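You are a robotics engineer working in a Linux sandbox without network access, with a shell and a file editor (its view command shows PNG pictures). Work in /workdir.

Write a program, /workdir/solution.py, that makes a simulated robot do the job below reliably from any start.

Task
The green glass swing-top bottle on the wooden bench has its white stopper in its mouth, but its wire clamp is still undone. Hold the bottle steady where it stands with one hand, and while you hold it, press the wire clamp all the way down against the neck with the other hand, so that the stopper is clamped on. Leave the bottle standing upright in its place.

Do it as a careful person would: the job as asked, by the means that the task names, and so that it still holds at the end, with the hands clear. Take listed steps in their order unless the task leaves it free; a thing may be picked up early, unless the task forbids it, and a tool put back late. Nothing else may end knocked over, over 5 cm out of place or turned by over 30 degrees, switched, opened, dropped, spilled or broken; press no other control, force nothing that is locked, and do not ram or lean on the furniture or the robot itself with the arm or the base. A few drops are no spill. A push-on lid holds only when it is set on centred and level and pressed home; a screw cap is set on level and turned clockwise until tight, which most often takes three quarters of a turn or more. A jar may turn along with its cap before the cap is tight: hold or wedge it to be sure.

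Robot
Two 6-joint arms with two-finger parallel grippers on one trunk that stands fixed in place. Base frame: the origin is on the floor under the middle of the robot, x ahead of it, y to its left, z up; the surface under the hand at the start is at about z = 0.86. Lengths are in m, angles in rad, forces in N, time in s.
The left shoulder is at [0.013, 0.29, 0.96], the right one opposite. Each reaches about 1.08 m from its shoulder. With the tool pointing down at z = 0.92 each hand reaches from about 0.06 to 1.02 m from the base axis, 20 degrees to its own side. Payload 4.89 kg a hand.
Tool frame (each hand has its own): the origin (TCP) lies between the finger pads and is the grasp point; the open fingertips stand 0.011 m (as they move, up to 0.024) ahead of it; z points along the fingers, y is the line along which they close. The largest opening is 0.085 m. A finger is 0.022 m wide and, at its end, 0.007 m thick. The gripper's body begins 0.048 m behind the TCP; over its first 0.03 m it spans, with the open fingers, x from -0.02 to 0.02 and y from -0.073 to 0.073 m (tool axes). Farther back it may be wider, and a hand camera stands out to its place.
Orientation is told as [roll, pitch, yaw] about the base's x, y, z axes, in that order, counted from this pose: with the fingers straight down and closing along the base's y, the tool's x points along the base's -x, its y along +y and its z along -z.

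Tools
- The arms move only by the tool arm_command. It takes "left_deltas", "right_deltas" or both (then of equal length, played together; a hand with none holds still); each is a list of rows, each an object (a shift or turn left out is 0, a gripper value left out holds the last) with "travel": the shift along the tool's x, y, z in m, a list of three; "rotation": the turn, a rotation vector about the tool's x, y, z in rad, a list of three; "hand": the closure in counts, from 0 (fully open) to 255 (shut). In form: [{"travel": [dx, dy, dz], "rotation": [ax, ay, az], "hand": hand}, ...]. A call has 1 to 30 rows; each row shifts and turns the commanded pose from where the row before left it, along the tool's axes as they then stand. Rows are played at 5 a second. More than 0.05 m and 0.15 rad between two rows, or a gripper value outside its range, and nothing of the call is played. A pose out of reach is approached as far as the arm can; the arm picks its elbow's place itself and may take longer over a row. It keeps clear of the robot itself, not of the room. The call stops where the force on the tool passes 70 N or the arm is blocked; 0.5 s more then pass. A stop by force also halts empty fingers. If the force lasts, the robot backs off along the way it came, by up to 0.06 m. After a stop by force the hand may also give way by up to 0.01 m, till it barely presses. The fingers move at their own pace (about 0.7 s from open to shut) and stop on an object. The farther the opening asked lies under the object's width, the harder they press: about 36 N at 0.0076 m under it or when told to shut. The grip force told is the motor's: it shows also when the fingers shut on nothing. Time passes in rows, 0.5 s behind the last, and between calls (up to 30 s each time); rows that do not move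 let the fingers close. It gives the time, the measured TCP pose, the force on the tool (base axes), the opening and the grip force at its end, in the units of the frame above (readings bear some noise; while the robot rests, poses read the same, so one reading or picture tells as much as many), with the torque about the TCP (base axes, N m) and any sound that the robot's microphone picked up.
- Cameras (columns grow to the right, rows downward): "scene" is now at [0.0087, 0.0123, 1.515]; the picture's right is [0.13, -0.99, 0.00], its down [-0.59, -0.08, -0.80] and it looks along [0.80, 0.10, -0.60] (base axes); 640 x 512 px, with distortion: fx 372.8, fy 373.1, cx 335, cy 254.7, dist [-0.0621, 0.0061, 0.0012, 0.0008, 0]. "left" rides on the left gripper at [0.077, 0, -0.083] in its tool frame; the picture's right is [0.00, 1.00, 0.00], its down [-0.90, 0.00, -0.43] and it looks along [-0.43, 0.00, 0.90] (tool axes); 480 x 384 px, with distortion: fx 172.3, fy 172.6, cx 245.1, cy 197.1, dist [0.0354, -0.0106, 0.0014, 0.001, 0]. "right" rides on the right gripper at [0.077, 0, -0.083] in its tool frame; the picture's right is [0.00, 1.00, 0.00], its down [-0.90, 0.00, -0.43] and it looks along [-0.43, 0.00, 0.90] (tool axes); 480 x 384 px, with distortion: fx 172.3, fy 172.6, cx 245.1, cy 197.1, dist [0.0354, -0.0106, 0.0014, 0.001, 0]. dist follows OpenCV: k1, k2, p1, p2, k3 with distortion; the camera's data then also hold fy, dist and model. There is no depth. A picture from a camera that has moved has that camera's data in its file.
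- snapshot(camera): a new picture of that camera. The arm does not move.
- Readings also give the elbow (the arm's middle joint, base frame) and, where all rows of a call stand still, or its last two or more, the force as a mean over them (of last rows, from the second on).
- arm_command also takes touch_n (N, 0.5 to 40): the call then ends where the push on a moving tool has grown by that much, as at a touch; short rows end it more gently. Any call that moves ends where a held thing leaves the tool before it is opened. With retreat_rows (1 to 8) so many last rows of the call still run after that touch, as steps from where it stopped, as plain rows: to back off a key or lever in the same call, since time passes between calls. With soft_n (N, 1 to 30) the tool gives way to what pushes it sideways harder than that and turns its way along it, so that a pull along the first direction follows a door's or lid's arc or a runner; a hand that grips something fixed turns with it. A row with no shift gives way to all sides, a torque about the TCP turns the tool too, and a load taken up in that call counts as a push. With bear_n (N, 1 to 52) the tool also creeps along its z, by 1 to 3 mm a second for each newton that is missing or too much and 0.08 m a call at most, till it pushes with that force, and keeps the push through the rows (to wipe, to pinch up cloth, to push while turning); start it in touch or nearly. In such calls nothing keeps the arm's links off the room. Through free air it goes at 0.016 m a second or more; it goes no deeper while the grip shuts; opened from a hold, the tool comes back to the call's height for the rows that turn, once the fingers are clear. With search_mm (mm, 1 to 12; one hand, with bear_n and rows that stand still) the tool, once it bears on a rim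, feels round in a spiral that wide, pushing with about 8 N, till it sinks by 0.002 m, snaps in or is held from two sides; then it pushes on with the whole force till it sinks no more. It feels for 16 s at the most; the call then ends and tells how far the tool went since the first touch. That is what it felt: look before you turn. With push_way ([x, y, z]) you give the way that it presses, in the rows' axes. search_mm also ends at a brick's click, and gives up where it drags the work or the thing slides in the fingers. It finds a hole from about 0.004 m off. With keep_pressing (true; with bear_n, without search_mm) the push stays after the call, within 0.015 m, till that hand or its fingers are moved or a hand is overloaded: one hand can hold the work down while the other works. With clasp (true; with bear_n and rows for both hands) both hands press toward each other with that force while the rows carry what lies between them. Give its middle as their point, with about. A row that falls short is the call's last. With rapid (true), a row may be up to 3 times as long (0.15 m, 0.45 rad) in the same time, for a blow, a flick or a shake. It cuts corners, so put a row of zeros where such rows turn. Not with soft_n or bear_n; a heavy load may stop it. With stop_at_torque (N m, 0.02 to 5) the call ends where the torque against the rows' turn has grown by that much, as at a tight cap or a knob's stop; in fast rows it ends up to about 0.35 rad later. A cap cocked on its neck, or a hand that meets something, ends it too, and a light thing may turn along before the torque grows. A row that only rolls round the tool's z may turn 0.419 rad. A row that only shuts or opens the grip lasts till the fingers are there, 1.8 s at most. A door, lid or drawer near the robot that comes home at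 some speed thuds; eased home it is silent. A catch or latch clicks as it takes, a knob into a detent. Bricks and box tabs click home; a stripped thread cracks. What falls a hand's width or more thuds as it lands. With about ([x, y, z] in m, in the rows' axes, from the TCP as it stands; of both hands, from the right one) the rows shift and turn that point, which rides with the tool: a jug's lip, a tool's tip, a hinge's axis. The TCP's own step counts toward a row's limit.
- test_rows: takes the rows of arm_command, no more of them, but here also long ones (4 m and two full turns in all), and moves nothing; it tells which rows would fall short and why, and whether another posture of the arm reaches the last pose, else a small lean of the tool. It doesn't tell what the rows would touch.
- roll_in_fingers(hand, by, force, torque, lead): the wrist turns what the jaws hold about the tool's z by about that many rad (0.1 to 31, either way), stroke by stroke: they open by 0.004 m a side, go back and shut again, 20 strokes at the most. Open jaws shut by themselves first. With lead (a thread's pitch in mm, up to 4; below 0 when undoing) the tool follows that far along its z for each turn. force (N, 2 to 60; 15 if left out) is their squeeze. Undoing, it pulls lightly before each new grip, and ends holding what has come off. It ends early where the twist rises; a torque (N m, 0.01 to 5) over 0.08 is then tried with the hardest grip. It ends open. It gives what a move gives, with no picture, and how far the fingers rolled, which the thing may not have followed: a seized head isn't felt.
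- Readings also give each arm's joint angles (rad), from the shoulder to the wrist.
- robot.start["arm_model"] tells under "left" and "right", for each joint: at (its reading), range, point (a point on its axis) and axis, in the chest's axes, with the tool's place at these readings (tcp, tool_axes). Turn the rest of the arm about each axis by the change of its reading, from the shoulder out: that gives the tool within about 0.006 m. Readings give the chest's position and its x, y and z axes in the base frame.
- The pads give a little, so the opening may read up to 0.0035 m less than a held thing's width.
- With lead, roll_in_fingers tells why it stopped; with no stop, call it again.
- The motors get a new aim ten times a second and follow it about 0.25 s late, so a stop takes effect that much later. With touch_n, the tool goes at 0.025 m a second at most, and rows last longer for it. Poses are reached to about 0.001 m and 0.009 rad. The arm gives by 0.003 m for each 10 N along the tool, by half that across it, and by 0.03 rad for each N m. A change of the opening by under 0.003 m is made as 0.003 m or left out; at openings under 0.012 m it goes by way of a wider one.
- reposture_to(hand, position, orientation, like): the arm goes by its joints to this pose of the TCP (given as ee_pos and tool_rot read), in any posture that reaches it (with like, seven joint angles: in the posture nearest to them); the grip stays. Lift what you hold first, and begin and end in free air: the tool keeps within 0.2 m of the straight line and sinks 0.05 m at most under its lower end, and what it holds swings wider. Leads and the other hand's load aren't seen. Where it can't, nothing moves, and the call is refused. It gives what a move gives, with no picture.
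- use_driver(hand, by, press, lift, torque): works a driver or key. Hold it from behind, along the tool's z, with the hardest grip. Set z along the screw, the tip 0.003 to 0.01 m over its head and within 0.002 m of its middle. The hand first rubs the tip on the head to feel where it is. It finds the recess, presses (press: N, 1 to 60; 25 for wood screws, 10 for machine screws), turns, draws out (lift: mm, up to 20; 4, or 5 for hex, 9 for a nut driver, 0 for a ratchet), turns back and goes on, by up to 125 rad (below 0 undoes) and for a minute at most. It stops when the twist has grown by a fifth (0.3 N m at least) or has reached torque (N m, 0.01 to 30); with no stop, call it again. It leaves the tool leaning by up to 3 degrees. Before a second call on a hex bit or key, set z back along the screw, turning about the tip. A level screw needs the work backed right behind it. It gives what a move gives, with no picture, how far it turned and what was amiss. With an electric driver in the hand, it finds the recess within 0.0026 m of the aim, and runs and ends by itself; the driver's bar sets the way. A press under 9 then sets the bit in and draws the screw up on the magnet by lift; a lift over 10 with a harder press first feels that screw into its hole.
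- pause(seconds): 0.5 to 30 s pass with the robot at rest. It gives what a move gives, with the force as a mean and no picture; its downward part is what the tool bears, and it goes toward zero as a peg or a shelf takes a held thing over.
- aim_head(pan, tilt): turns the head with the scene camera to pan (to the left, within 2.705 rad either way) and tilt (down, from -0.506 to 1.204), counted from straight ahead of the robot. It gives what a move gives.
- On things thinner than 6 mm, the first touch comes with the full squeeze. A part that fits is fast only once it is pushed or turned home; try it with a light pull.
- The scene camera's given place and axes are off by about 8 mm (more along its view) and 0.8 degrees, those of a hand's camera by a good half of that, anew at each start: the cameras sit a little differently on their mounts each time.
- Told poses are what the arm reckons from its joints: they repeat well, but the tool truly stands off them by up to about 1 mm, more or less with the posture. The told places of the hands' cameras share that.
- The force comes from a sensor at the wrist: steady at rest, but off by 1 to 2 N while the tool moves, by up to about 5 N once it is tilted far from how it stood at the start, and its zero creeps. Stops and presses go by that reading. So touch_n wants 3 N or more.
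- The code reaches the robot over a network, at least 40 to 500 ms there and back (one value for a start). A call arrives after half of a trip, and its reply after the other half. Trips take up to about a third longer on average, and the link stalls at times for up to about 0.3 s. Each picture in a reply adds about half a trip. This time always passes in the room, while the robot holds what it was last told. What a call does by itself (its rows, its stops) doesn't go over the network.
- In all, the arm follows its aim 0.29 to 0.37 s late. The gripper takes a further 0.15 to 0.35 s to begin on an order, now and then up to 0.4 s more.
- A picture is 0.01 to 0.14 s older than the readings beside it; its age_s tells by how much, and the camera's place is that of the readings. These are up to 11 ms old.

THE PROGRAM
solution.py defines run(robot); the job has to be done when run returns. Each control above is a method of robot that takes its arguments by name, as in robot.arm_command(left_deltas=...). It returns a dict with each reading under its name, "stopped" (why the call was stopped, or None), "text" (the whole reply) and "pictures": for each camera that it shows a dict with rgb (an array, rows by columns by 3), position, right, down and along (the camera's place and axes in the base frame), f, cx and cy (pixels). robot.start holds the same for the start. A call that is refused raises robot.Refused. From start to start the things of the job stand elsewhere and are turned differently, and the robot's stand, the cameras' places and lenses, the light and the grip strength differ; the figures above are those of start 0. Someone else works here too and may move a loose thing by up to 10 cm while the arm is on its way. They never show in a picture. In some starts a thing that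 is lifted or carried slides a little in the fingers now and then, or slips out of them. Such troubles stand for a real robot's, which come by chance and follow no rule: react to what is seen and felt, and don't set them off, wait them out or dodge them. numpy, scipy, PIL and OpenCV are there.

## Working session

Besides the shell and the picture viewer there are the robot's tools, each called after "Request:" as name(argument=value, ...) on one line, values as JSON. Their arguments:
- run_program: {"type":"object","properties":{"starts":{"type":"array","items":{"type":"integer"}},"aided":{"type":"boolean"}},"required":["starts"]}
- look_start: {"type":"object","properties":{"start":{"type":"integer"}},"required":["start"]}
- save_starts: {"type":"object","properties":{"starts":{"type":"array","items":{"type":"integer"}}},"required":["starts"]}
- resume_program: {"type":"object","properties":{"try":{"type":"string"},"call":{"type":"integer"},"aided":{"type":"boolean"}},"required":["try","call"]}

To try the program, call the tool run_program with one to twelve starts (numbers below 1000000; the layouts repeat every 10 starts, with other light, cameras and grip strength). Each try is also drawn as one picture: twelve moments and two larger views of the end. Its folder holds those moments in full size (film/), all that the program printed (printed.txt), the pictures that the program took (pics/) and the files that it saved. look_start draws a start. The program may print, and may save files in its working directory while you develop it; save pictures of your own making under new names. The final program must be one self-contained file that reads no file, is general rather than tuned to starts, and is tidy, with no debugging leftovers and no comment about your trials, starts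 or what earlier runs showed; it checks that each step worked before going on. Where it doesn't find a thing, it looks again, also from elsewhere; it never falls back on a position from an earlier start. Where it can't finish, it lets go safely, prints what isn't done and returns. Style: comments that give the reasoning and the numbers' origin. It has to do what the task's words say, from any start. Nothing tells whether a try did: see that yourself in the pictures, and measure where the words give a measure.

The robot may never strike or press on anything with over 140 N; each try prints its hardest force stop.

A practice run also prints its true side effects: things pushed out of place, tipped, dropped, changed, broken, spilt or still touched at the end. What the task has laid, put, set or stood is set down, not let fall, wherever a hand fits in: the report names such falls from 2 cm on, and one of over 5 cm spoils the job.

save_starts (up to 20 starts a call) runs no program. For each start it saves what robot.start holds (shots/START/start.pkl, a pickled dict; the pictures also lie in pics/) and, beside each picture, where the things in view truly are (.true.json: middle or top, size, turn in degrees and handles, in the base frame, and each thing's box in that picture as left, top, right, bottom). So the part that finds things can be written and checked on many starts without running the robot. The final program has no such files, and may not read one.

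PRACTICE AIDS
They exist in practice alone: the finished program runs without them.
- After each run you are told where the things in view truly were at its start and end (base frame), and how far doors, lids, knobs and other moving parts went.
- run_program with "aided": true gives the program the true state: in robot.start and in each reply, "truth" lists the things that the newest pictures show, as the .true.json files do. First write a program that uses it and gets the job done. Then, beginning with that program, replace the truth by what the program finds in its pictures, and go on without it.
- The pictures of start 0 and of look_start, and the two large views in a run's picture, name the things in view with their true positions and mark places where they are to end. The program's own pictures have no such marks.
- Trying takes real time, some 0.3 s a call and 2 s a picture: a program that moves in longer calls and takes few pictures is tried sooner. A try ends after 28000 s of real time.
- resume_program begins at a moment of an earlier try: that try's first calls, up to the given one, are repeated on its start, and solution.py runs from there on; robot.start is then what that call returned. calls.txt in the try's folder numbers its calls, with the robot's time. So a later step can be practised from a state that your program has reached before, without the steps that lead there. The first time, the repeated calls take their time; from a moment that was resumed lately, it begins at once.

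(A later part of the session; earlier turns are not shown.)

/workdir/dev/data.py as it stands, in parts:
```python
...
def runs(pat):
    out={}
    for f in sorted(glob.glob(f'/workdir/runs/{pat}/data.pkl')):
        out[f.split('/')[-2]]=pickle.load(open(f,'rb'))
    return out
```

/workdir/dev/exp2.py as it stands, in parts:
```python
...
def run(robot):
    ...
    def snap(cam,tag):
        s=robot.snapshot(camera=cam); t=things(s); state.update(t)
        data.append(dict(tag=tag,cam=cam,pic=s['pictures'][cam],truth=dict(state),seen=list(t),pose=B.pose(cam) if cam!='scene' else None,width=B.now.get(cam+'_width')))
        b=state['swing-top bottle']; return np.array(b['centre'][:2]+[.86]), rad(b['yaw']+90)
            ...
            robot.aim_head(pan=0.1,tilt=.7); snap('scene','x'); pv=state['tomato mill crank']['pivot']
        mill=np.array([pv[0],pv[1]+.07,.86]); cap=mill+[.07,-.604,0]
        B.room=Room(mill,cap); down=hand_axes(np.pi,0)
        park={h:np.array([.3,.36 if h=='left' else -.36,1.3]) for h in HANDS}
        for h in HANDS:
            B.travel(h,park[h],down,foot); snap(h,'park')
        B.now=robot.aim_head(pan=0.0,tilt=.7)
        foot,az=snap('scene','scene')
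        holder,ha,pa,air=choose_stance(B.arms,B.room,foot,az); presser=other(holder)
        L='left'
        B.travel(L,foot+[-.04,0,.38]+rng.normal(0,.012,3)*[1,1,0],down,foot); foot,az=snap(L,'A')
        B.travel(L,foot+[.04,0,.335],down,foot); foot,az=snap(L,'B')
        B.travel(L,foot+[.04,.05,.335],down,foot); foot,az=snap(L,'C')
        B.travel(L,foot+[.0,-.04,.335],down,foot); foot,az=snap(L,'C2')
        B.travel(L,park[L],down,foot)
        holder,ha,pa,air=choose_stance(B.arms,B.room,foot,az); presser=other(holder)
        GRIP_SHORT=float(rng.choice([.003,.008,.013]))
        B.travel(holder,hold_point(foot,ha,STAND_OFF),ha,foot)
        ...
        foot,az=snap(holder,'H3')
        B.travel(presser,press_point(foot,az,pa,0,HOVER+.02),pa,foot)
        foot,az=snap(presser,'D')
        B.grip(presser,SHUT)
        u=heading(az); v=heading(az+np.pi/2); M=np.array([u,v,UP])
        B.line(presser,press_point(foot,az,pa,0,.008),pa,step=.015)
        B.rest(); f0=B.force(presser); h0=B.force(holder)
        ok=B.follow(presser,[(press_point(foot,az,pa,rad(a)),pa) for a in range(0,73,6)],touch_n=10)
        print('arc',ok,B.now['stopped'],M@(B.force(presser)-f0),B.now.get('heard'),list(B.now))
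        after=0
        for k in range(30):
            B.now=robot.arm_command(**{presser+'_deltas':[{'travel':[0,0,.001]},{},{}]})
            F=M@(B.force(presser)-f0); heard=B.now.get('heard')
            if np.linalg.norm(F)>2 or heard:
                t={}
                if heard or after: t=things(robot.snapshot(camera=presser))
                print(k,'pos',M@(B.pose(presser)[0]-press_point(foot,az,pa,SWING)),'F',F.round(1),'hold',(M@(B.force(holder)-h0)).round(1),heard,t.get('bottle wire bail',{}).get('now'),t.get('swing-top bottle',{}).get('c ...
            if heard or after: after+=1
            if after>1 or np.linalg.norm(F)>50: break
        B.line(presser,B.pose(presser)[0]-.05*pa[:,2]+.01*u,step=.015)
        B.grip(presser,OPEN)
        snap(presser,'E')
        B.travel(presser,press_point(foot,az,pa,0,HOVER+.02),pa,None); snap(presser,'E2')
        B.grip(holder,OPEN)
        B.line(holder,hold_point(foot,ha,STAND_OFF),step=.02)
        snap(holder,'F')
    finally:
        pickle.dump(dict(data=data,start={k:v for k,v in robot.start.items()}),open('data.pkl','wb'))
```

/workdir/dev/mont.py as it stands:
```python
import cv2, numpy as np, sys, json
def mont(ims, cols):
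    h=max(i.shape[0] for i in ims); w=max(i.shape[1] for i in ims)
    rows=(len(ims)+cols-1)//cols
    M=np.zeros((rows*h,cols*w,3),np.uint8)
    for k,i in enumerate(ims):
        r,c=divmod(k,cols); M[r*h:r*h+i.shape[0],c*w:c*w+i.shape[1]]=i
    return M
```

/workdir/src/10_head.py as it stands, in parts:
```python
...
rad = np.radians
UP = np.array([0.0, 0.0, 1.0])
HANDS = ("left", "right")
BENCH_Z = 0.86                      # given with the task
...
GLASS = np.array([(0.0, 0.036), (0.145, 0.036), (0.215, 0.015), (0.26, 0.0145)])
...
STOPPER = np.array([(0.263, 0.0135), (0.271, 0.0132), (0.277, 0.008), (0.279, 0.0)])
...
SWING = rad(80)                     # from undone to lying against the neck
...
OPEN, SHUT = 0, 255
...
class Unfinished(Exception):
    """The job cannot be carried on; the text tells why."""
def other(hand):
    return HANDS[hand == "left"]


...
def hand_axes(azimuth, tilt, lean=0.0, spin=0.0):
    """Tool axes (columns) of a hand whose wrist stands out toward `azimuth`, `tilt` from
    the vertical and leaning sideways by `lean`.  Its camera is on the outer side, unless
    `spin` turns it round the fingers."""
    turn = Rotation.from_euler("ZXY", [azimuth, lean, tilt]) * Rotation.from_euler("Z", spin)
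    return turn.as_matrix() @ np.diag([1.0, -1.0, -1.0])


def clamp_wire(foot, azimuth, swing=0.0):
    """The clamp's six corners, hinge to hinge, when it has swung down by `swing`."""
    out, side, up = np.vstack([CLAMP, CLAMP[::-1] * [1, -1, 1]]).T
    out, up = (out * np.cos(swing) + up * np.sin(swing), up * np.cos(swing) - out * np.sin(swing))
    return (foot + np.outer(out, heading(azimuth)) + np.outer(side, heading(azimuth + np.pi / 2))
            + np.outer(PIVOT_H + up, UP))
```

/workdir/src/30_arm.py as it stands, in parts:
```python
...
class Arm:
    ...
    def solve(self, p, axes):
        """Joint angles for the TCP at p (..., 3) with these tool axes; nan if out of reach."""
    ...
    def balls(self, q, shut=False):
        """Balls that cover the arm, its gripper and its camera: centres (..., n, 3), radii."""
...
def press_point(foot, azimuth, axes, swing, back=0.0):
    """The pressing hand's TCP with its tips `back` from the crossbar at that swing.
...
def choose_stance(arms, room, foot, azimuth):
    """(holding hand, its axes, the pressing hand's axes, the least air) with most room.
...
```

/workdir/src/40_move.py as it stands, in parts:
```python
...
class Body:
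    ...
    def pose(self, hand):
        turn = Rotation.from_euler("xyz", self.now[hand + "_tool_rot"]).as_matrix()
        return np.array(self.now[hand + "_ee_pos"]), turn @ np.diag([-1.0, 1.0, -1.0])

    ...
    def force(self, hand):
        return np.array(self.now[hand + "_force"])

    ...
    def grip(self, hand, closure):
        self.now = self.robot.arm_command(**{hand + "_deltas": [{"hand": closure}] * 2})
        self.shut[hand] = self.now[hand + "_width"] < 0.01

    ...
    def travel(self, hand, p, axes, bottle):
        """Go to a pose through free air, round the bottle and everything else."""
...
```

View /workdir/view/a.png

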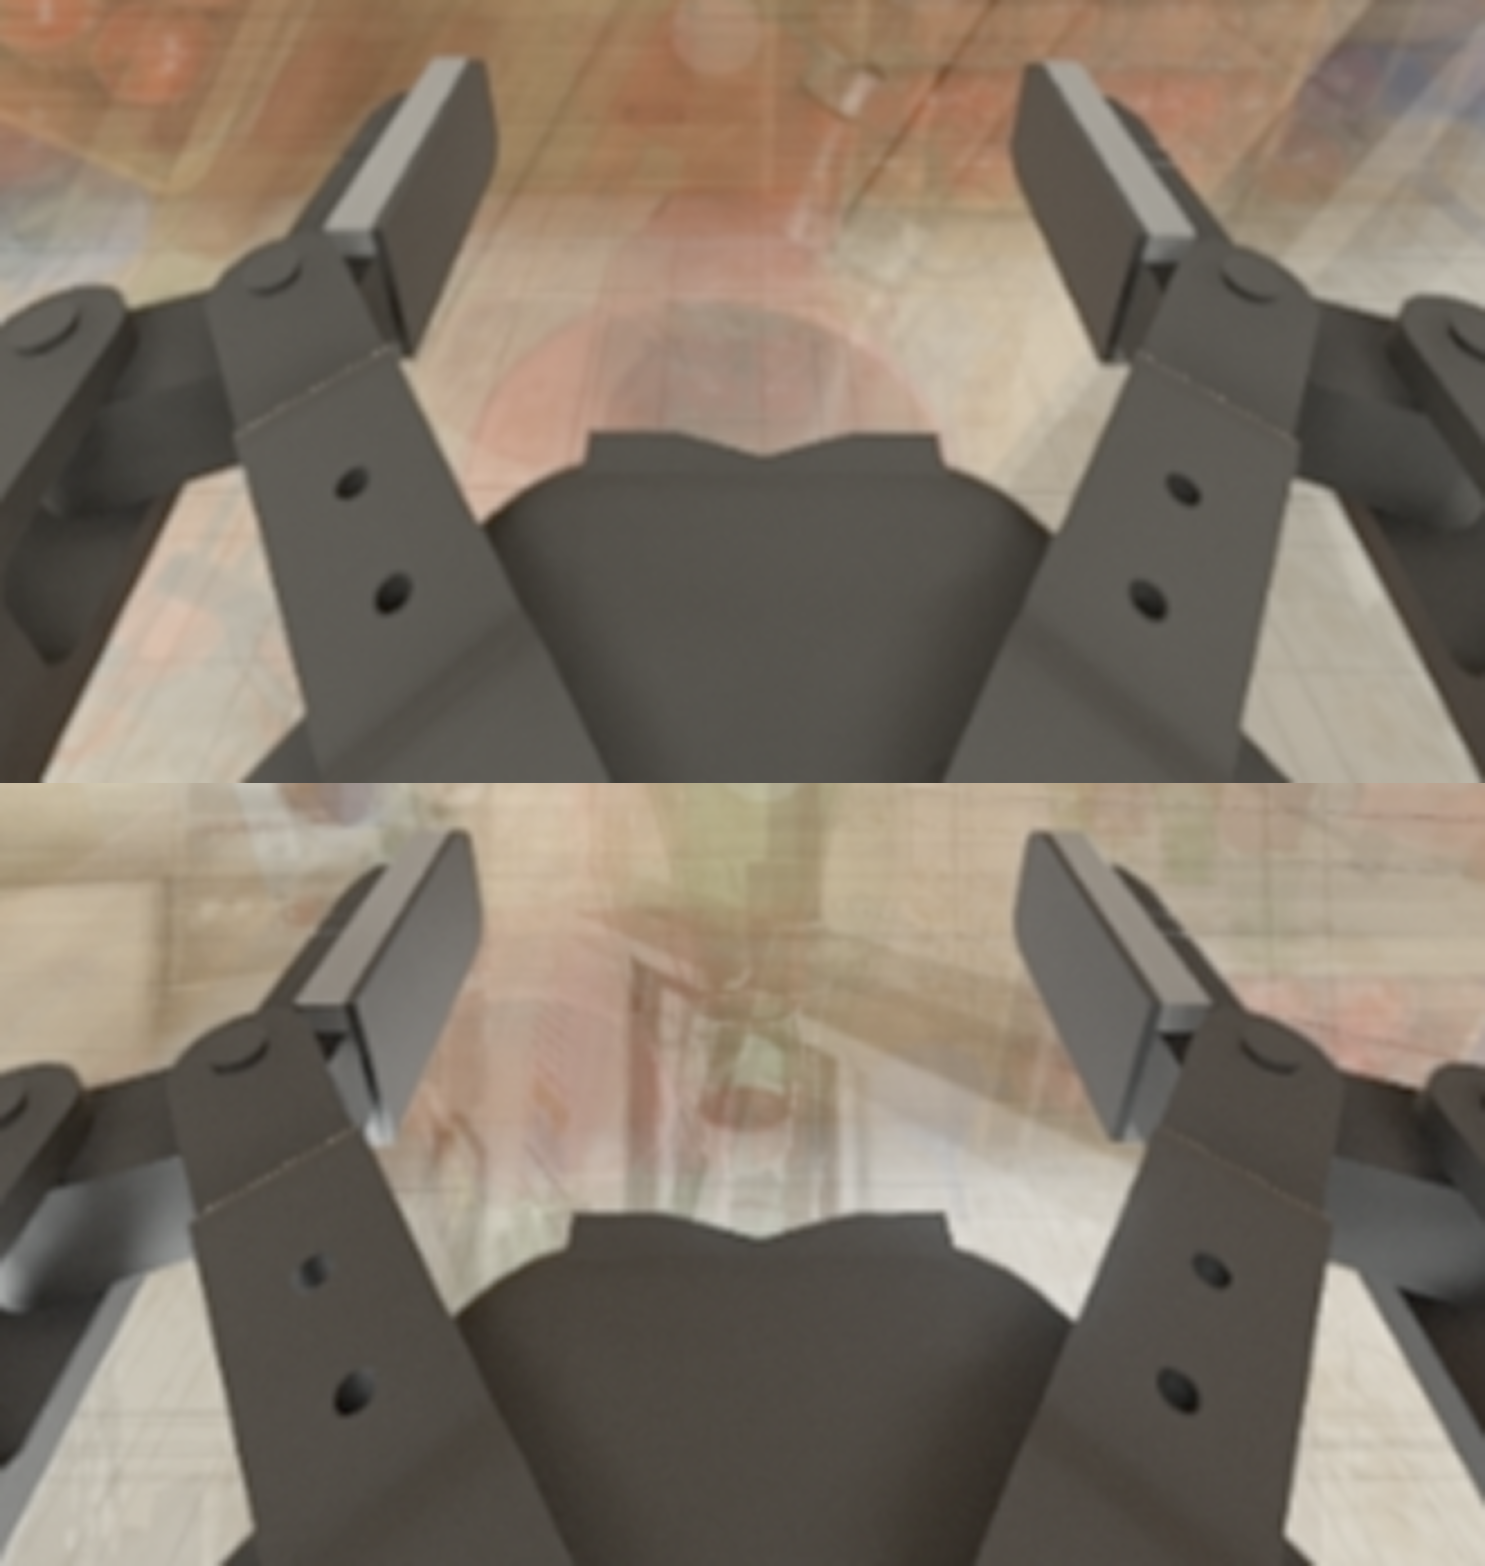

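```bash
cd /workdir; cat > src/20_see.py <<'EOF'


# ----------------------------------------------------------------------------------
# Seeing.  Everything is found the same way: a measured shape is projected into the
# picture at many places, and the place where the picture agrees best is taken.
# ----------------------------------------------------------------------------------

def grid(*ranges):
    """All combinations of the ranges' values, one to a row."""
    return np.stack(np.meshgrid(*ranges, indexing="ij"), -1).reshape(-1, len(ranges))


def around(reach, step):
    return np.arange(-round(reach / step), round(reach / step) + 1) * step


def on_bench(xy):
    return np.concatenate([xy, np.full_like(xy[..., :1], BENCH_Z)], -1)


def normalised(vectors):
    return vectors / np.maximum(np.linalg.norm(vectors, axis=-1, keepdims=True), 1e-9)


def climb(score, start, steps):
    """The top of `score` nearest to `start`, and its height."""
    simplex = start + np.vstack([np.zeros(len(steps)), np.diag(steps)])
    top = minimize(lambda x: -float(score(x)), start, method="Nelder-Mead",
                   options={"initial_simplex": simplex, "xatol": 2e-5, "fatol": 1e-4})
    return top.x, -top.fun


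class View:
    """A picture with its camera.  `mount` moves the camera along its own axes."""

    def __init__(self, picture, mount=(0, 0, 0)):
        self.axes = np.array([picture["right"], picture["down"], picture["along"]], float)
        self.position = np.array(picture["position"], float) + np.dot(mount, self.axes)
        self.lens = (picture["f"], picture["fy"], picture["cx"], picture["cy"], *picture["dist"])
        # Differences of logarithms do not change with the brightness or the colour cast.
        self.log = np.log(cv2.GaussianBlur(np.float32(picture["rgb"]), (0, 0), 0.6) + 12)
        self.green = cv2.GaussianBlur(self.log[..., 1] - self.log[..., 0], (0, 0), 0.8)

    def pixels(self, local):
        """Pixels of points given in the camera's axes; far outside for what it cannot see."""
        fx, fy, cx, cy, k1, k2, p1, p2, k3 = self.lens
        depth = np.maximum(local[..., 2], 1e-3)
        x, y = local[..., 0] / depth, local[..., 1] / depth
        r2 = x * x + y * y
        bulge = 1 + r2 * (k1 + r2 * (k2 + r2 * k3))
        uv = np.stack([cx + fx * (x * bulge + 2 * p1 * x * y + p2 * (r2 + 2 * x * x)),
                       cy + fy * (y * bulge + p1 * (r2 + 2 * y * y) + 2 * p2 * x * y)], -1)
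        return np.where(r2[..., None] < 3.5, uv, -1e3)      # the lens model folds back farther out

    def project(self, points):
        return self.pixels((points - self.position) @ self.axes.T)

    @staticmethod
    def read(image, uv):
        """The image's values at these pixels; nan outside."""
        flat = np.float32(uv).reshape(-1, 2)
        table = np.resize(flat, (len(flat) // 1024 + 1, min(len(flat), 1024), 2))
        values = cv2.remap(image, table, None, cv2.INTER_LINEAR, borderValue=(np.nan,) * 4)
        return values.reshape(-1, *image.shape[2:])[:len(flat)].reshape(uv.shape[:-1] + image.shape[2:])

    def at(self, image, points):
        return self.read(image, self.project(points))


# The straight edges of one open finger's pad, in tool axes, from the gripper's measures:
# the two of its tip, the far long one, and both of the light strip on the camera's side.
PAD_EDGES = np.array([
    [(0.011, 0.0440, 0.011), (0.011, 0.0485, 0.011)], [(0.008, 0.0425, 0.011), (-0.008, 0.0425, 0.011)],
    [(-0.011, 0.0425, 0.005), (-0.011, 0.0425, -0.022)],
    [(0.011, 0.0437, 0.008), (0.011, 0.0437, -0.024)], [(0.011, 0.0497, 0.008), (0.011, 0.0497, -0.024)]])
CAMERA_PLACE = np.array([0.0766, 0.0, -0.0832])     # the hand cameras as told, in tool axes
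CAMERA_AXES = np.array([[0.0, 1.0, 0.0], [-0.9026, 0.0, -0.4305], [-0.4305, 0.0, 0.9026]])


def find_mount(views):
    """How far a hand's camera sits from its told place, along its own axes.  That may be
    as much as the open fingers have to spare round the bottle, so it is measured on the
    pads, which stay put in all these views while the background changes."""
    edges = (np.vstack([PAD_EDGES, PAD_EDGES * [1, -1, 1]]) - CAMERA_PLACE) @ CAMERA_AXES.T
    t = np.linspace(0, 1, 6)[:, None]
    points = edges[:, :1] * (1 - t) + edges[:, 1:] * t
    ends = views[0].pixels(edges)
    across = normalised(ends[:, 1] - ends[:, 0])[:, None, ::-1] * [1, -1]

    def score(mount, reach):
        uv = views[0].pixels(points - mount[..., None, None, :])
        steps = [np.abs(v.read(v.log, uv + reach * across) - v.read(v.log, uv - reach * across)).max(-1)
                 for v in views]
        return np.nan_to_num(np.mean([s / (s + 0.25) for s in steps], 0)).mean((-1, -2))

    mounts = grid(*[around(0.014, 0.001)] * 3)
    mount, _ = climb(lambda m: score(m, 1.0), mounts[score(mounts, 1.5).argmax()], [0.0005] * 3)
    return mount
EOF
cat > dev/t_mount.py <<'EOF'
import sys,time; sys.path.insert(0,'dev')
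from mont import *; from data import *
for f in ('10_head','20_see'): exec(open(f'src/{f}.py').read())
np.set_printoptions(precision=1,suppress=True)
R=runs('004_*')
for d in R['004_start9']['data']:
    if d['cam']!='scene':
        p,A=d['pose']; print(d['tag'],A.T@(d['pic']['position']-p)*1000,np.degrees(Rotation.from_matrix(np.array([d['pic'][k] for k in('right','down','along')])@A@CAMERA_AXES.T).as_rotvec())*10)
for n,r in R.items():
  for h in HANDS:
    V=[View(r['start']['pictures'][h])]+[View(d['pic']) for d in r['data'] if d['cam']==h and d['width']>.084]
    t=time.time(); m=find_mount(V[:4]); t=time.time()-t
    print(n,h,m*1000,'singles',' '.join(str((find_mount([v])-m)*1000) for v in V[:5]),round(t,1))
EOF
python3 dev/t_mount.py
```

```text
park [ 77.2   0.2 -83.2] [-1.5 -0.8 -0.1]
park [ 76.2  -0.7 -83.8] [-1.5  1.2  1.3]
A [ 77.7   0.4 -83.3] [-0.5  0.6  0.6]
B [ 77.3   0.5 -82.7] [-0.4 -0.8 -0.2]
C [ 77.5   0.6 -82.8] [-0.1 -1.3 -0.2]
C2 [ 77.3   0.9 -83.2] [-1.1  0.5  0.5]
H1 [ 76.9  -0.9 -83.8] [ 0.9 -1.  -1.1]
H2 [ 77.   -1.1 -83.7] [ 0.8 -1.3 -0.6]
H3 [ 77.2  -0.4 -83.8] [-0.3 -0.4 -0.4]
D [ 75.8   0.8 -83.4] [ 0.   0.9 -0.4]
E [ 76.2   0.3 -83.2] [ 0.2 -0.3 -0.1]
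E2 [ 76.3   0.5 -83.4] [ 0.6  0.4 -0.1]
F [ 76.8  -0.8 -83.7] [ 0.2 -1.  -0.6]
004_start0 left [-3.   3.9  1.9] singles [-0.   0.1 -0.1] [-0.1 -0.4  0.3] [-0.   0.   0.2] 0.5
004_start0 right [ 0.4 -4.9  2. ] singles [ 0.  0. -0.] [ 0.  -0.   0.2] 0.3
004_start1 left [ 3.5 -1.1 -2.5] singles [ 0.  0. -0.] [ 0.  -0.1 -0. ] 0.3
004_start1 right [0.6 0.1 3.4] singles [-0.  -0.1 -0.1] [-0.  -0.1 -0.1] 0.3
004_start18 left [-0.7  4.2 -3.2] singles [ 0.  -0.1  0.1] [-0.1  0.3 -0.3] [ 0.1 -0.1  0.2] [-0.  -0.1 -0.1] [ 0.1  0.2 -0.2] 0.5
004_start18 right [3.2 2.5 4.2] singles [-0.  -0.   0.1] [-0.  -0.  -0.1] [ 0.   0.3 -0.2] [ 0.  -0.1 -0.3] [ 0.1  0.1 -0.5] 0.5
004_start2 left [-3.  -2.2 -8.2] singles [ 0.  -0.  -0.1] [-0.  -0.2  0.2] [ 0.   0.  -0.2] [-0.  -0.  -0.2] [ 0.  0. -0.] 0.5
004_start2 right [-1.5 -2.7  1.9] singles [ 0.  -0.3  0.3] [ 0.1 -0.2  0.3] [ 0.5  0.1 -1. ] [ 0.4 -0.3 -0.7] [ 0.5 -0.1 -0.6] 0.5
004_start3 left [-3.5 -0.8  6.7] singles [-0.  -0.1  0.1] [-0.   0.  -0.1] [0.  0.  0.1] 0.4
004_start3 right [-1.1  3.6  7. ] singles [ 0.   0.1 -0.1] [ 0.1 -0.1  0.2] 0.3
004_start4 left [3.7 0.6 3.4] singles [-0.  -0.   0.1] [ 0.   0.1 -0.1] 0.3
004_start4 right [ 0.8  5.9 -1.1] singles [ 0.   0.1 -0.1] [-0.  -0.1  0.2] 0.3
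004_start5 left [ 0.6 -0.5 -1.1] singles [-0.  -0.1 -0. ] [-0.  -0.4  0.1] [ 0.   0.1 -0. ] [ 0.   0.2 -0. ] [ 0.   0.3 -0.2] 0.6
004_start5 right [-3.1 -2.3  4.6] singles [-0.2  0.7 -0.3] [-0.1  0.7 -0.4] [-0.2 -0.2 -0.7] [-0.2 -0.4 -0.5] [-0.3 -0.5 -0.7] 0.5
004_start6 left [-1.  -5.8  1.9] singles [ 0.  -0.2 -0. ] [ 0.  -0.1  0. ] [ 0.1  0.2 -0.4] [ 0.   0.2 -0.3] [ 0.   0.1 -0.3] 0.6
004_start6 right [3.2 4.1 3.9] singles [-0.  -0.1  0. ] [-0.   0.1 -0.3] [ 0.   0.2 -0.1] [ 0.  -0.1  0.2] [0.  0.2 0. ] 0.6
004_start7 left [ 3.6  2.5 -5.3] singles [0.  0.1 0. ] [-0.  -0.1  0.1] 0.3
004_start7 right [ 0.8 -1.3  6.8] singles [-0.1 -0.   0. ] [ 0.1  0.2 -0.2] 0.3
004_start9 left [-1.4  1.4 -7.4] singles [-0.   0.4 -0.3] [ 0.  -0.  -0.2] [ 0.  -0.  -0.2] [-0.   0.   0.1] [-0.   0.   0.1] 0.5
004_start9 right [ 2.2 -1.2  9.3] singles [-0.1  0.3  0.2] [-0.   0.3  0.1] [-0.1 -0.4 -0.2] [-0.  -0.2 -0.6] [-0.2 -0.4 -0.3] 0.5
```

```bash
cd /workdir; cat >> src/20_see.py <<'EOF'


def rim_of(view, foot, profile, turns):
    """Points on the outline of a round thing (its profile as height, radius) that stands
    at `foot`, and the ways out of it there.  Turn 0 is its side, pi/2 its top."""
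    sight = normalised(foot + profile[:, 0].mean() * UP - view.position)
    side = normalised(np.cross(sight, UP))[..., None, :]
    out = np.cos(turns)[:, None] * side + np.sin(turns)[:, None] * np.cross(side, sight[..., None, :])
    level = out * [1, 1, 0]
    reach = (np.linalg.norm(level, axis=-1)[..., None] * profile[:, 1] + out[..., 2:] * profile[:, 0])
    height, radius = np.moveaxis(profile[reach.argmax(-1)][..., None], -2, 0)
    return foot[..., None, :] + height * UP + radius * normalised(level), out


def sides_of(view, foot, profile, heights):
    """The same for the two flanks of a tall round thing, at these heights."""
    sight = (foot - view.position) * [1, 1, 0]
    out = normalised(np.cross(sight, UP))[..., None, :] * np.repeat([1, -1], len(heights))[:, None]
    heights = np.tile(heights, 2)[:, None]
    radius = np.interp(heights, *profile.T)
    # From close by, the lines of sight graze a cylinder short of its full width.
    radius = radius / np.sqrt(np.maximum(1 - radius ** 2 / (sight * sight).sum(-1)[..., None, None], 0.7))
    return foot[..., None, :] + heights * UP + radius * out, out


def step_across(view, image, outline, reach, full):
    """By how much the image is higher just inside an outline than just outside:
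    -1 to 1 for each point, about 0.75 at a step of `full`, 0 where it is out of view."""
    points, out = outline
    step = view.at(image, points - reach * out) - view.at(image, points + reach * out)
    return np.tanh(np.nan_to_num(step) / full)


GREEN = GLASS - [0, 0.003]      # the outermost 3 mm of the glass show no colour


def glass_score(view, foot, reach):
    """The glass makes whatever is behind it greener, by about 0.3 in log(G/R).
    Both flanks have to show that, as must the edge of the foot."""
    flanks = step_across(view, view.green, sides_of(view, foot, GREEN, np.linspace(0.01, 0.19, 10)), reach, 0.25)
    base = step_across(view, view.green, rim_of(view, foot, GREEN[:1], rad([-135, -110, -90, -70, -45])), reach, 0.25)
    both = flanks.reshape(*flanks.shape[:-1], 2, -1).mean(-1)
    return 0.4 * both.min(-1) + 0.4 * both.mean(-1) + 0.2 * base.mean(-1)


def stopper_score(view, foot, reach):
    """The white stopper is far bluer than wood, glass or its red washer."""
    rim = rim_of(view, foot, STOPPER, rad(np.arange(0, 360, 22.5)))
    return step_across(view, view.log[..., 2], rim, reach, 0.8).mean(-1)


def find_bottle(view, near, reach, stopper=0.5):
    """The bottle's foot within `reach` of `near`, and a score up to 1.
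    `stopper` is the share that the stopper has in it."""
    def score(xy, blur):
        foot = on_bench(xy)
        return (stopper * stopper_score(view, foot, blur)
                + (1 - stopper) * glass_score(view, foot, blur + 0.001))

    places = near[:2] + grid(*[around(reach, 0.004)] * 2)
    xy, top = climb(lambda xy: score(xy, 0.003), places[score(places, 0.005).argmax()], [0.002] * 2)
    return on_bench(xy), top


def wire_score(view, wire):
    """How plainly the clamp shows with its corners at `wire` (..., 6, 3): up to 1.
    Bare steel may look brighter, darker or just greyer than what is behind it, so a wire
    is a thin line that differs from both its sides in the same way, in any colour."""
    parts = []
    for corner, first, last in ((0, 0.5, 1), (1, 0.1, 0.95), (2, 0.15, 0.85), (3, 0.05, 0.9), (4, 0, 0.5)):
        a, b = wire[..., corner, None, :], wire[..., corner + 1, None, :]
        uv = view.project(a + np.linspace(first, last, 6)[:, None] * (b - a))
        across = 2.5 * normalised(uv[..., -1:, :] - uv[..., :1, :])[..., ::-1] * [1, -1]
        on = view.read(view.log, uv)
        left, right = on - view.read(view.log, uv + across), on - view.read(view.log, uv - across)
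        line = np.nan_to_num(np.maximum(np.minimum(left, right), -np.maximum(left, right))).max(-1).clip(0)
        parts.append((line / (line + 0.15)).mean(-1))
    # A geometric mean: a single crack in the bench then does not pass for a clamp.
    return np.exp(np.log(np.stack(parts, -1) + 0.05) @ [0.1, 0.25, 0.3, 0.25, 0.1]) - 0.05


def clamp_scores(view, foot, azimuths, swings):
    """wire_score for each azimuth and swing, allowing the foot 1.5 mm of play."""
    wires = np.array([[clamp_wire(foot, azimuth, swing) for swing in swings] for azimuth in azimuths])
    play = grid(*[around(0.0015, 0.00075)] * 2) @ view.axes[:2]
    return wire_score(view, wires[:, :, None] + play[:, None]).max(-1)
EOF
cat >> src/30_arm.py <<'EOF'


def choose_look(arms, room, foot, spot, taken):
    """(hand, TCP, axes) for a look down at the bottle, with its stopper at `spot` in tool
    axes.  Steep looks are best, and each should come from another side than those `taken`."""
    ways = [(azimuth, tilt) for azimuth in rad(np.arange(120, 241, 15)) for tilt in rad([0, 8, 16, 24, 32, 40])]
    axes = np.array([hand_axes(*way) for way in ways])
    points = foot + STOPPER[1, 0] * UP - axes @ spot
    lenses = points + axes @ CAMERA_PLACE
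    dislike = np.array([0.04 * tilt + 0.003 * abs(azimuth - np.pi) for azimuth, tilt in ways])
    for _, lens in taken:
        dislike += 0.5 * np.maximum(0.06 - np.linalg.norm((lenses - lens)[:, :2], axis=1), 0)
    scores = []
    for hand in HANDS:
        air = room.air(arms[hand].balls(arms[hand].solve(points, axes)), foot)
        change = 0.015 if taken and hand != taken[-1][0] else 0.0
        scores.append(np.where(air > 0.02, np.minimum(air, 0.05) - dislike - change, -np.inf))
    if not np.isfinite(scores).any():
        raise Unfinished("no hand can get a look at the bottle")
    hand, i = np.unravel_index(np.argmax(scores), np.shape(scores))
    return HANDS[hand], points[i], axes[i]
EOF
python3 - <<'EOF'
s=open('/workdir/dev/exp2.py').read()
a=s.index("        L='left'"); b=s.index("        holder,ha,pa,air=choose_stance(B.arms,B.room,foot,az); presser=other(holder)\n        GRIP")
s=s[:a]+'''        taken=[]; L=None
        for tag,spot in (('A',[0.01,0,.13]),('B',[.035,0,.075]),('C',[.035,0,.075]),('C2',[.035,0,.075])):
            h,p,ax=choose_look(B.arms,B.room,foot+(rng.normal(0,.015,3)*[1,1,0] if tag=='A' else 0),np.array(spot),taken)
            if L and h!=L: B.travel(L,park[L],down,foot)
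            L=h; B.travel(L,p,ax,foot); foot,az=snap(L,tag); taken.append((h,data[-1]['pic']['position']))
        B.travel(L,park[L],down,foot)
'''+s[b:]
s=s.replace("print('arc',ok,B.now['stopped'],M@(B.force(presser)-f0),B.now.get('heard'),list(B.now))","")
a=s.index("        after=0"); b=s.index("        B.line(presser,B.pose(presser)[0]-.05")
s=s[:a]+'''        for k in range(8):
            B.now=robot.arm_command(**{presser+'_deltas':[{'travel':[0,0,.0015]}]*8},touch_n=6)
            F=M@(B.force(presser)-f0); heard=B.now.get('heard')
            print(k,(M@(B.pose(presser)[0]-press_point(foot,az,pa,SWING))*1000).round(1),'F',F.round(1),heard,(B.now['stopped'] or '')[:30*(k==0)])
            if heard or np.linalg.norm(F)>45: break
'''+s[b:]
s=s.replace("        B.grip(presser,OPEN)\n","        B.grip(presser,OPEN); print(B.now[holder+'_width'])\n")
open('/workdir/dev/exp3.py','w').write(s)
EOF
cat src/10_head.py src/20_see.py src/30_arm.py src/40_move.py dev/exp3.py > solution.py
```

```text
(no output)
```

Request:
run_program(starts=[10,11,13,14,17,19], aided=true)

```text
start 10: the program crashed; ended at 42 s after 23 calls; force stops 0; side effects: swing bottle1 is still touched; picture: runs/005_start10/film.png
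truly, at the start (base frame, m): swing-top bottle middle [0.663, -0.019, 0.99], turned -156.0 degrees; bottle wire bail middle [0.673, -0.042, 1.107], turned to 80.0 degrees (shut 0.0, open 80.0); bottle capper lever middle [0.666, -0.3, 1.315], turned to 0.0 degrees (shut 0.0, open 73.0); bottle stopper middle [0.663, -0.019, 1.128], turned to 0.0 degrees (shut 0.0, open 115.0); tomato mill crank middle [0.588, 0.196, 0.962], turned to 0.0 degrees (shut 0.0, open 360.0); crown cap middle [0.342, -0.16, 0.863], turned 169.0 degrees; crown cap middle [0.324, -0.115, 0.863], turned 117.0 degrees; crown cap middle [0.35, -0.07, 0.863], turned 140.0 degrees
truly, at the end (base frame, m): swing-top bottle middle [0.663, -0.019, 0.99], turned -156.0 degrees; bottle wire bail middle [0.673, -0.042, 1.107], turned to 80.0 degrees (shut 0.0, open 80.0); bottle stopper middle [0.663, -0.019, 1.128], turned to 0.0 degrees (shut 0.0, open 115.0); open tomato bottle middle [0.848, -0.05, 0.972], turned 90.0 degrees; tomato mill crank middle [0.588, 0.196, 0.962], turned to 0.0 degrees (shut 0.0, open 360.0); open tomato bottle middle [0.868, -0.135, 0.972], turned 90.0 degrees; crown cap middle [0.35, -0.07, 0.863], turned 140.0 degrees; ripe tomato middle [0.875, 0.254, 0.89], turned 32.0 degrees; crown cap middle [0.342, -0.16, 0.863], turned 169.0 degrees; crown cap middle [0.324, -0.115, 0.863], turned 117.0 degrees; ripe tomato middle [0.942, 0.253, 0.89], turned 4.0 degrees; ripe tomato middle [0.876, 0.317, 0.89], turned 35.0 degrees; first bench drawer middle [0.477, 0.265, 0.73], slid to 0.0 (shut 0.0, open 0.328); second bench drawer middle [0.477, -0.305, 0.73], slid to 0.0 (shut 0.0, open 0.328); bottle capper lever middle [0.666, -0.3, 1.315], turned to 0.0 degrees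 (shut 0.0, open 73.0); ripe tomato middle [0.94, 0.317, 0.89], turned -153.0 degrees
truly, parts that move: bottle wire bail turns from 0 (shut) to 80 (open) degrees: 80 at the start, 80 to 80 on the way, 80 at the end; bottle capper lever turns from 0 (shut) to 73 (open) degrees: 0 at the start, 0 to 0 on the way, 0 at the end; bottle stopper turns from 0 (shut) to 115 (open) degrees: 0 at the start, 0 to 0 on the way, 0 at the end; tomato mill crank turns from 0 (shut) to 360 (open) degrees: 0 at the start, 0 to 0 on the way, 0 at the end; radio tuning knob turns from 0 (shut) to 270 (open) degrees: 0 at the start, 0 to 0 on the way, 0 at the end; radio volume knob turns from 0 (shut) to 270 (open) degrees: 0 at the start, 0 to 0 on the way, 0 at the end; first bench drawer slides from 0 (shut) to 328 (open) mm: 0 at the start, 0 to 0 on the way, 0 at the end; second bench drawer slides from 0 (shut) to 328 (open) mm: 0 at the start, 0 to 0 on the way, 0 at the end
holder right short 0.003 None 0.0711 37.5 [-0.2509 -0.3468 -0.7725]
Traceback (most recent call last):
  File "solution.py", line 646, in run
    B.travel(presser,press_point(foot,az,pa,0,HOVER+.02),pa,foot)
    ~~~~~~~~^^^^^^^^^^^^^^^^^^^^^^^^^^^^^^^^^^^^^^^^^^^^^^^^^^^^^
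  File "solution.py", line 594, in travel
    raise Unfinished(f"the {hand} hand has no free way to {p.round(2)}")
<run_path>.Unfinished: the left hand has no free way to [ 0.66 -0.09  1.19]

start 11: the program ran to its end; ended at 67 s after 39 calls; force stops 0; side effects: none; picture: runs/005_start11/film.png
truly, at the start (base frame, m): swing-top bottle middle [0.747, -0.007, 0.99], turned 85.0 degrees; bottle wire bail middle [0.722, -0.005, 1.107], turned to 80.0 degrees (shut 0.0, open 80.0); bottle capper lever middle [0.666, -0.3, 1.315], turned to 0.0 degrees (shut 0.0, open 73.0); tomato mill crank middle [0.588, 0.196, 0.962], turned to 0.0 degrees (shut 0.0, open 360.0)
truly, at the end (base frame, m): swing-top bottle middle [0.747, -0.007, 0.99], turned 86.0 degrees; bottle wire bail middle [0.728, -0.006, 1.07], turned to -0.0 degrees (shut 0.0, open 80.0); bottle stopper middle [0.747, -0.007, 1.128], turned to 0.0 degrees (shut 0.0, open 115.0); crown cap middle [0.59, -0.07, 0.863], turned 140.0 degrees; crown cap middle [0.564, -0.115, 0.863], turned 117.0 degrees; crown cap middle [0.582, -0.16, 0.863], turned 169.0 degrees; open tomato bottle middle [0.848, -0.05, 0.972], turned 90.0 degrees; open tomato bottle middle [0.868, -0.135, 0.972], turned 90.0 degrees; tomato mill crank middle [0.588, 0.196, 0.962], turned to 0.0 degrees (shut 0.0, open 360.0); bottle capper lever middle [0.666, -0.3, 1.315], turned to 0.0 degrees (shut 0.0, open 73.0); second bench drawer middle [0.477, -0.305, 0.73], slid to 0.0 (shut 0.0, open 0.328); radio tuning knob middle [0.91, 0.201, 1.476], turned to 0.0 degrees (shut 0.0, open 270.0); ripe tomato middle [0.875, 0.254, 0.89], turned 32.0 degrees; radio cord middle [0.982, 0.143, 1.464];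 radio volume knob middle [0.91, 0.248, 1.476], turned to 0.0 degrees (shut 0.0, open 270.0)
truly, parts that move: bottle wire bail turns from 0 (shut) to 80 (open) degrees: 80 at the start, -0 to 80 on the way, -0 at the end; bottle capper lever turns from 0 (shut) to 73 (open) degrees: 0 at the start, 0 to 0 on the way, 0 at the end; tomato mill crank turns from 0 (shut) to 360 (open) degrees: 0 at the start, 0 to 0 on the way, 0 at the end; bottle stopper turns from 0 (shut) to 115 (open) degrees: 0 at the start, 0 to 0 on the way, 0 at the end; radio tuning knob turns from 0 (shut) to 270 (open) degrees: 0 at the start, 0 to 0 on the way, 0 at the end; radio volume knob turns from 0 (shut) to 270 (open) degrees: 0 at the start, 0 to 0 on the way, 0 at the end; second bench drawer slides from 0 (shut) to 328 (open) mm: 0 at the start, 0 to 0 on the way, 0 at the end
holder right short 0.003 None 0.0659 29.2 [-0.0651  0.0537 -0.1135]
0 [ 3.6 -0.5  1.2] F [-0.1  0.6  0.2] None stopped in row 7 (left hand): 
1 [ 3.1 -0.5 -0.4] F [0.5 0.1 0.6] click 
0.0655

start 13: the program ran to its end; ended at 80 s after 45 calls; force stops 0; side effects: none; picture: runs/005_start13/film.png
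truly, at the start (base frame, m): swing-top bottle middle [0.682, -0.01, 0.99], turned 50.0 degrees; bottle wire bail middle [0.663, 0.006, 1.107], turned to 80.0 degrees (shut 0.0, open 80.0); bottle stopper middle [0.682, -0.01, 1.128], turned to 0.0 degrees (shut 0.0, open 115.0); bottle capper lever middle [0.666, -0.35, 1.315], turned to 0.0 degrees (shut 0.0, open 73.0); tomato mill crank middle [0.588, 0.146, 0.962], turned to 0.0 degrees (shut 0.0, open 360.0); crown cap middle [0.414, -0.125, 0.863], turned 117.0 degrees
truly, at the end (base frame, m): swing-top bottle middle [0.682, -0.01, 0.99], turned 51.0 degrees; bottle wire bail middle [0.666, 0.004, 1.072], turned to 4.1 degrees (shut 0.0, open 80.0); bottle stopper middle [0.682, -0.01, 1.128], turned to 0.1 degrees (shut 0.0, open 115.0); open tomato bottle middle [0.848, -0.1, 0.972], turned 90.0 degrees; open tomato bottle middle [0.868, -0.185, 0.972], turned 90.0 degrees; tomato mill crank middle [0.588, 0.146, 0.962], turned to 0.0 degrees (shut 0.0, open 360.0); crown cap middle [0.44, -0.08, 0.863], turned 140.0 degrees; crown cap middle [0.432, -0.17, 0.863], turned 169.0 degrees; crown cap middle [0.414, -0.125, 0.863], turned 117.0 degrees; bottle capper lever middle [0.666, -0.35, 1.315], turned to 0.0 degrees (shut 0.0, open 73.0); second bench drawer middle [0.477, -0.355, 0.73], slid to 0.0 (shut 0.0, open 0.328); radio tuning knob middle [0.91, 0.151, 1.476], turned to 0.0 degrees (shut 0.0, open 270.0); ripe tomato middle [0.875, 0.204, 0.89], turned 32.0 degrees; radio volume knob middle [0.91, 0.198, 1.476], turned to 0.0 degrees (shut 0.0, open 270.0)
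truly, parts that move: bottle wire bail turns from 0 (shut) to 80 (open) degrees: 80 at the start, 3.9 to 80 on the way, 4.1 at the end; bottle stopper turns from 0 (shut) to 115 (open) degrees: 0 at the start, 0 to 0.1 on the way, 0.1 at the end; bottle capper lever turns from 0 (shut) to 73 (open) degrees: 0 at the start, 0 to 0 on the way, 0 at the end; tomato mill crank turns from 0 (shut) to 360 (open) degrees: 0 at the start, 0 to 0 on the way, 0 at the end; radio tuning knob turns from 0 (shut) to 270 (open) degrees: 0 at the start, 0 to 0 on the way, 0 at the end; radio volume knob turns from 0 (shut) to 270 (open) degrees: 0 at the start, 0 to 0 on the way, 0 at the end; second bench drawer slides from 0 (shut) to 328 (open) mm: 0 at the start, 0 to 0 on the way, 0 at the end; first bench drawer slides from 0 (shut) to 328 (open) mm: 0 at the start, 0 to 0 on the way, 0 at the end
holder right short 0.003 None 0.0709 44.4 [-1.434   0.0003  0.7237]
0 [ 3.9 -0.4  2.1] F [1.  0.2 1.4] None stopped in row 6 (left hand): 
1 [ 3.8 -0.3  2.2] F [0.8 0.  1. ] None 
2 [ 3.8 -0.2  2.2] F [0.5 0.3 0.9] None 
3 [ 3.9 -0.2  2.2] F [1.3 0.  0.4] None 
4 [ 3.9 -0.2  2.1] F [1.7 0.4 0.8] None 
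5 [ 3.7 -0.1  2.2] F [ 0.3 -0.5  1.1] None 
6 [3.7 0.  2.2] F [0.2 0.3 1. ] None 
7 [ 3.6 -0.1  2.2] F [0.9 0.6 0.7] None 
0.0705

start 14: the program crashed; ended at 31 s after 16 calls; force stops 0; side effects: none; picture: runs/005_start14/film.png
truly, at the start (base frame, m): swing-top bottle middle [0.663, -0.07, 0.99], turned 114.0 degrees; bottle wire bail middle [0.64, -0.08, 1.107], turned to 80.0 degrees (shut 0.0, open 80.0); tomato mill crank middle [0.588, 0.146, 0.962], turned to 0.0 degrees (shut 0.0, open 360.0); bottle stopper middle [0.663, -0.07, 1.128], turned to 0.0 degrees (shut 0.0, open 115.0); bottle capper lever middle [0.666, -0.35, 1.315], turned to 0.0 degrees (shut 0.0, open 73.0); crown cap middle [0.482, -0.12, 0.863], turned 140.0 degrees
truly, at the end (base frame, m): swing-top bottle middle [0.663, -0.07, 0.99], turned 114.0 degrees; bottle wire bail middle [0.64, -0.08, 1.107], turned to 80.0 degrees (shut 0.0, open 80.0); bottle stopper middle [0.663, -0.07, 1.128], turned to 0.0 degrees (shut 0.0, open 115.0); crown cap middle [0.482, -0.12, 0.863], turned 140.0 degrees; crown cap middle [0.456, -0.165, 0.863], turned 117.0 degrees; crown cap middle [0.474, -0.21, 0.863], turned 169.0 degrees; tomato mill crank middle [0.588, 0.146, 0.962], turned to 0.0 degrees (shut 0.0, open 360.0); open tomato bottle middle [0.848, -0.1, 0.972], turned 90.0 degrees; bottle capper lever middle [0.666, -0.35, 1.315], turned to 0.0 degrees (shut 0.0, open 73.0); open tomato bottle middle [0.868, -0.185, 0.972], turned 90.0 degrees; second bench drawer middle [0.477, -0.355, 0.73], slid to 0.0 (shut 0.0, open 0.328)
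truly, parts that move: bottle wire bail turns from 0 (shut) to 80 (open) degrees: 80 at the start, 80 to 80 on the way, 80 at the end; tomato mill crank turns from 0 (shut) to 360 (open) degrees: 0 at the start, 0 to 0 on the way, 0 at the end; bottle stopper turns from 0 (shut) to 115 (open) degrees: 0 at the start, 0 to 0 on the way, 0 at the end; bottle capper lever turns from 0 (shut) to 73 (open) degrees: 0 at the start, 0 to 0 on the way, 0 at the end; radio tuning knob turns from 0 (shut) to 270 (open) degrees: 0 at the start, 0 to 0 on the way, 0 at the end; radio volume knob turns from 0 (shut) to 270 (open) degrees: 0 at the start, 0 to 0 on the way, 0 at the end; second bench drawer slides from 0 (shut) to 328 (open) mm: 0 at the start, 0 to 0 on the way, 0 at the end
Traceback (most recent call last):
  File "solution.py", line 639, in run
    B.travel(holder,hold_point(foot,ha,STAND_OFF),ha,foot)
    ~~~~~~~~^^^^^^^^^^^^^^^^^^^^^^^^^^^^^^^^^^^^^^^^^^^^^^
  File "solution.py", line 603, in travel
    raise Unfinished(f"the {hand} hand did not get to {p.round(2)}: {self.now['stopped']}")
<run_path>.Unfinished: the right hand did not get to [ 0.55 -0.01  1.03]: None

start 17: the program ran to its end; ended at 75 s after 45 calls; force stops 0; side effects: none; picture: runs/005_start17/film.png
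truly, at the start (base frame, m): swing-top bottle middle [0.756, 0.104, 0.99], turned 126.0 degrees; bottle wire bail middle [0.736, 0.09, 1.107], turned to 80.0 degrees (shut 0.0, open 80.0); bottle stopper middle [0.756, 0.104, 1.128], turned to 0.0 degrees (shut 0.0, open 115.0); tomato mill crank middle [0.638, 0.196, 0.962], turned to 0.0 degrees (shut 0.0, open 360.0); bottle capper lever middle [0.716, -0.3, 1.315], turned to 0.0 degrees (shut 0.0, open 73.0); crown cap middle [0.421, -0.07, 0.863], turned 140.0 degrees; crown cap middle [0.413, -0.16, 0.863], turned 169.0 degrees; crown cap middle [0.395, -0.115, 0.863], turned 117.0 degrees
truly, at the end (base frame, m): swing-top bottle middle [0.757, 0.104, 0.99], turned 127.0 degrees; bottle wire bail middle [0.74, 0.092, 1.072], turned to 4.1 degrees (shut 0.0, open 80.0); bottle stopper middle [0.757, 0.104, 1.128], turned to 0.1 degrees (shut 0.0, open 115.0); open tomato bottle middle [0.898, -0.05, 0.972], turned 90.0 degrees; tomato mill crank middle [0.638, 0.196, 0.962], turned to 0.0 degrees (shut 0.0, open 360.0); open tomato bottle middle [0.918, -0.135, 0.972], turned 90.0 degrees; crown cap middle [0.421, -0.07, 0.863], turned 140.0 degrees; crown cap middle [0.413, -0.16, 0.863], turned 169.0 degrees; ripe tomato middle [0.925, 0.254, 0.89], turned 32.0 degrees; crown cap middle [0.395, -0.115, 0.863], turned 117.0 degrees; bottle capper lever middle [0.716, -0.3, 1.315], turned to 0.0 degrees (shut 0.0, open 73.0); ripe tomato middle [0.992, 0.253, 0.89], turned 4.0 degrees; radio tuning knob middle [0.96, 0.201, 1.476], turned to 0.0 degrees (shut 0.0, open 270.0); ripe tomato middle [0.926, 0.317, 0.89], turned 35.0 degrees; radio volume knob middle [0.96, 0.248, 1.476], turned to 0.0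 degrees (shut 0.0, open 270.0); radio cord middle [1.032, 0.143, 1.464]
truly, parts that move: bottle wire bail turns from 0 (shut) to 80 (open) degrees: 80 at the start, 4 to 80 on the way, 4.1 at the end; bottle stopper turns from 0 (shut) to 115 (open) degrees: 0 at the start, 0 to 0.1 on the way, 0.1 at the end; tomato mill crank turns from 0 (shut) to 360 (open) degrees: 0 at the start, 0 to 0 on the way, 0 at the end; bottle capper lever turns from 0 (shut) to 73 (open) degrees: 0 at the start, 0 to 0 on the way, 0 at the end; radio tuning knob turns from 0 (shut) to 270 (open) degrees: 0 at the start, 0 to 0 on the way, 0 at the end; radio volume knob turns from 0 (shut) to 270 (open) degrees: 0 at the start, 0 to 0 on the way, 0 at the end; first bench drawer slides from 0 (shut) to 328 (open) mm: 0 at the start, 0 to 0 on the way, 0 at the end
holder right short 0.008 None 0.064 29.5 [-0.6974 -0.8284  0.7465]
0 [4.5 0.6 3.1] F [ 1.8 -0.4  1.8] None stopped in row 6 (left hand): 
1 [4.4 0.7 3.1] F [ 1.8 -0.4  1.3] None 
2 [4.4 0.7 3.1] F [ 1.9 -0.1  1. ] None 
3 [4.4 0.7 3.1] F [ 2.1 -0.7  1.1] None 
4 [4.4 0.7 3.1] F [1.9 0.7 1.9] None 
5 [4.3 0.8 3.1] F [2.3 0.3 1.6] None 
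6 [4.3 0.8 3.1] F [ 2.2 -0.1  1.5] None 
7 [4.3 0.8 3.1] F [ 2.5 -0.5  1.6] None 
0.0637

start 19: the program ran to its end; ended at 95 s after 45 calls; force stops 0; side effects: none; picture: runs/005_start19/film.png
truly, at the start (base frame, m): swing-top bottle middle [0.677, 0.089, 0.99], turned 30.0 degrees; bottle wire bail middle [0.664, 0.11, 1.107], turned to 80.0 degrees (shut 0.0, open 80.0); bottle stopper middle [0.677, 0.089, 1.128], turned to 0.0 degrees (shut 0.0, open 115.0); bottle capper lever middle [0.666, -0.35, 1.315], turned to 0.0 degrees (shut 0.0, open 73.0); tomato mill crank middle [0.588, 0.146, 0.962], turned to 0.0 degrees (shut 0.0, open 360.0); crown cap middle [0.577, -0.165, 0.863], turned 117.0 degrees
truly, at the end (base frame, m): swing-top bottle middle [0.677, 0.089, 0.99], turned 29.0 degrees; bottle wire bail middle [0.667, 0.108, 1.072], turned to 3.8 degrees (shut 0.0, open 80.0); bottle stopper middle [0.677, 0.089, 1.128], turned to 0.1 degrees (shut 0.0, open 115.0); crown cap middle [0.603, -0.12, 0.863], turned 140.0 degrees; tomato mill crank middle [0.588, 0.146, 0.962], turned to 0.0 degrees (shut 0.0, open 360.0); crown cap middle [0.577, -0.165, 0.863], turned 117.0 degrees; open tomato bottle middle [0.848, -0.1, 0.972], turned 90.0 degrees; crown cap middle [0.595, -0.21, 0.863], turned 169.0 degrees; open tomato bottle middle [0.868, -0.185, 0.972], turned 90.0 degrees; ripe tomato middle [0.875, 0.204, 0.89], turned 32.0 degrees; radio tuning knob middle [0.91, 0.151, 1.476], turned to 0.0 degrees (shut 0.0, open 270.0); radio volume knob middle [0.91, 0.198, 1.476], turned to 0.0 degrees (shut 0.0, open 270.0); ripe tomato middle [0.876, 0.267, 0.89], turned 35.0 degrees; ripe tomato middle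 [0.942, 0.203, 0.89], turned 4.0 degrees; ripe tomato middle [0.875, 0.332, 0.89], turned -52.0 degrees; bottle capper lever middle [0.666, -0.35, 1.315], turned to 0.0 degrees (shut 0.0, open 73.0)
truly, parts that move: bottle wire bail turns from 0 (shut) to 80 (open) degrees: 80 at the start, 3.6 to 80 on the way, 3.8 at the end; bottle stopper turns from 0 (shut) to 115 (open) degrees: 0 at the start, 0 to 0.1 on the way, 0.1 at the end; bottle capper lever turns from 0 (shut) to 73 (open) degrees: 0 at the start, 0 to 0 on the way, 0 at the end; tomato mill crank turns from 0 (shut) to 360 (open) degrees: 0 at the start, 0 to 0 on the way, 0 at the end; radio tuning knob turns from 0 (shut) to 270 (open) degrees: 0 at the start, 0 to 0 on the way, 0 at the end; radio volume knob turns from 0 (shut) to 270 (open) degrees: 0 at the start, 0 to 0 on the way, 0 at the end; first bench drawer slides from 0 (shut) to 328 (open) mm: 0 at the start, 0 to 0 on the way, 0 at the end
holder right short 0.008 None 0.068 25.2 [-0.4105 -0.163   0.5431]
0 [4.6 0.2 2.6] F [ 0.8 -0.   1.2] None stopped in row 5 (left hand): 
1 [4.6 0.2 2.5] F [ 0.6 -0.2  1.9] None 
2 [4.5 0.3 2.5] F [ 0.7 -0.6  2. ] None 
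3 [4.5 0.3 2.5] F [ 0.8 -0.6  1.9] None 
4 [4.5 0.3 2.5] F [ 0.7 -0.3  1.4] None 
5 [4.5 0.3 2.5] F [ 0.9 -0.1  2. ] None 
6 [4.5 0.3 2.5] F [0.8 0.1 1.8] None 
7 [4.4 0.4 2.5] F [0.9 0.3 1.9] None 
0.0677
```

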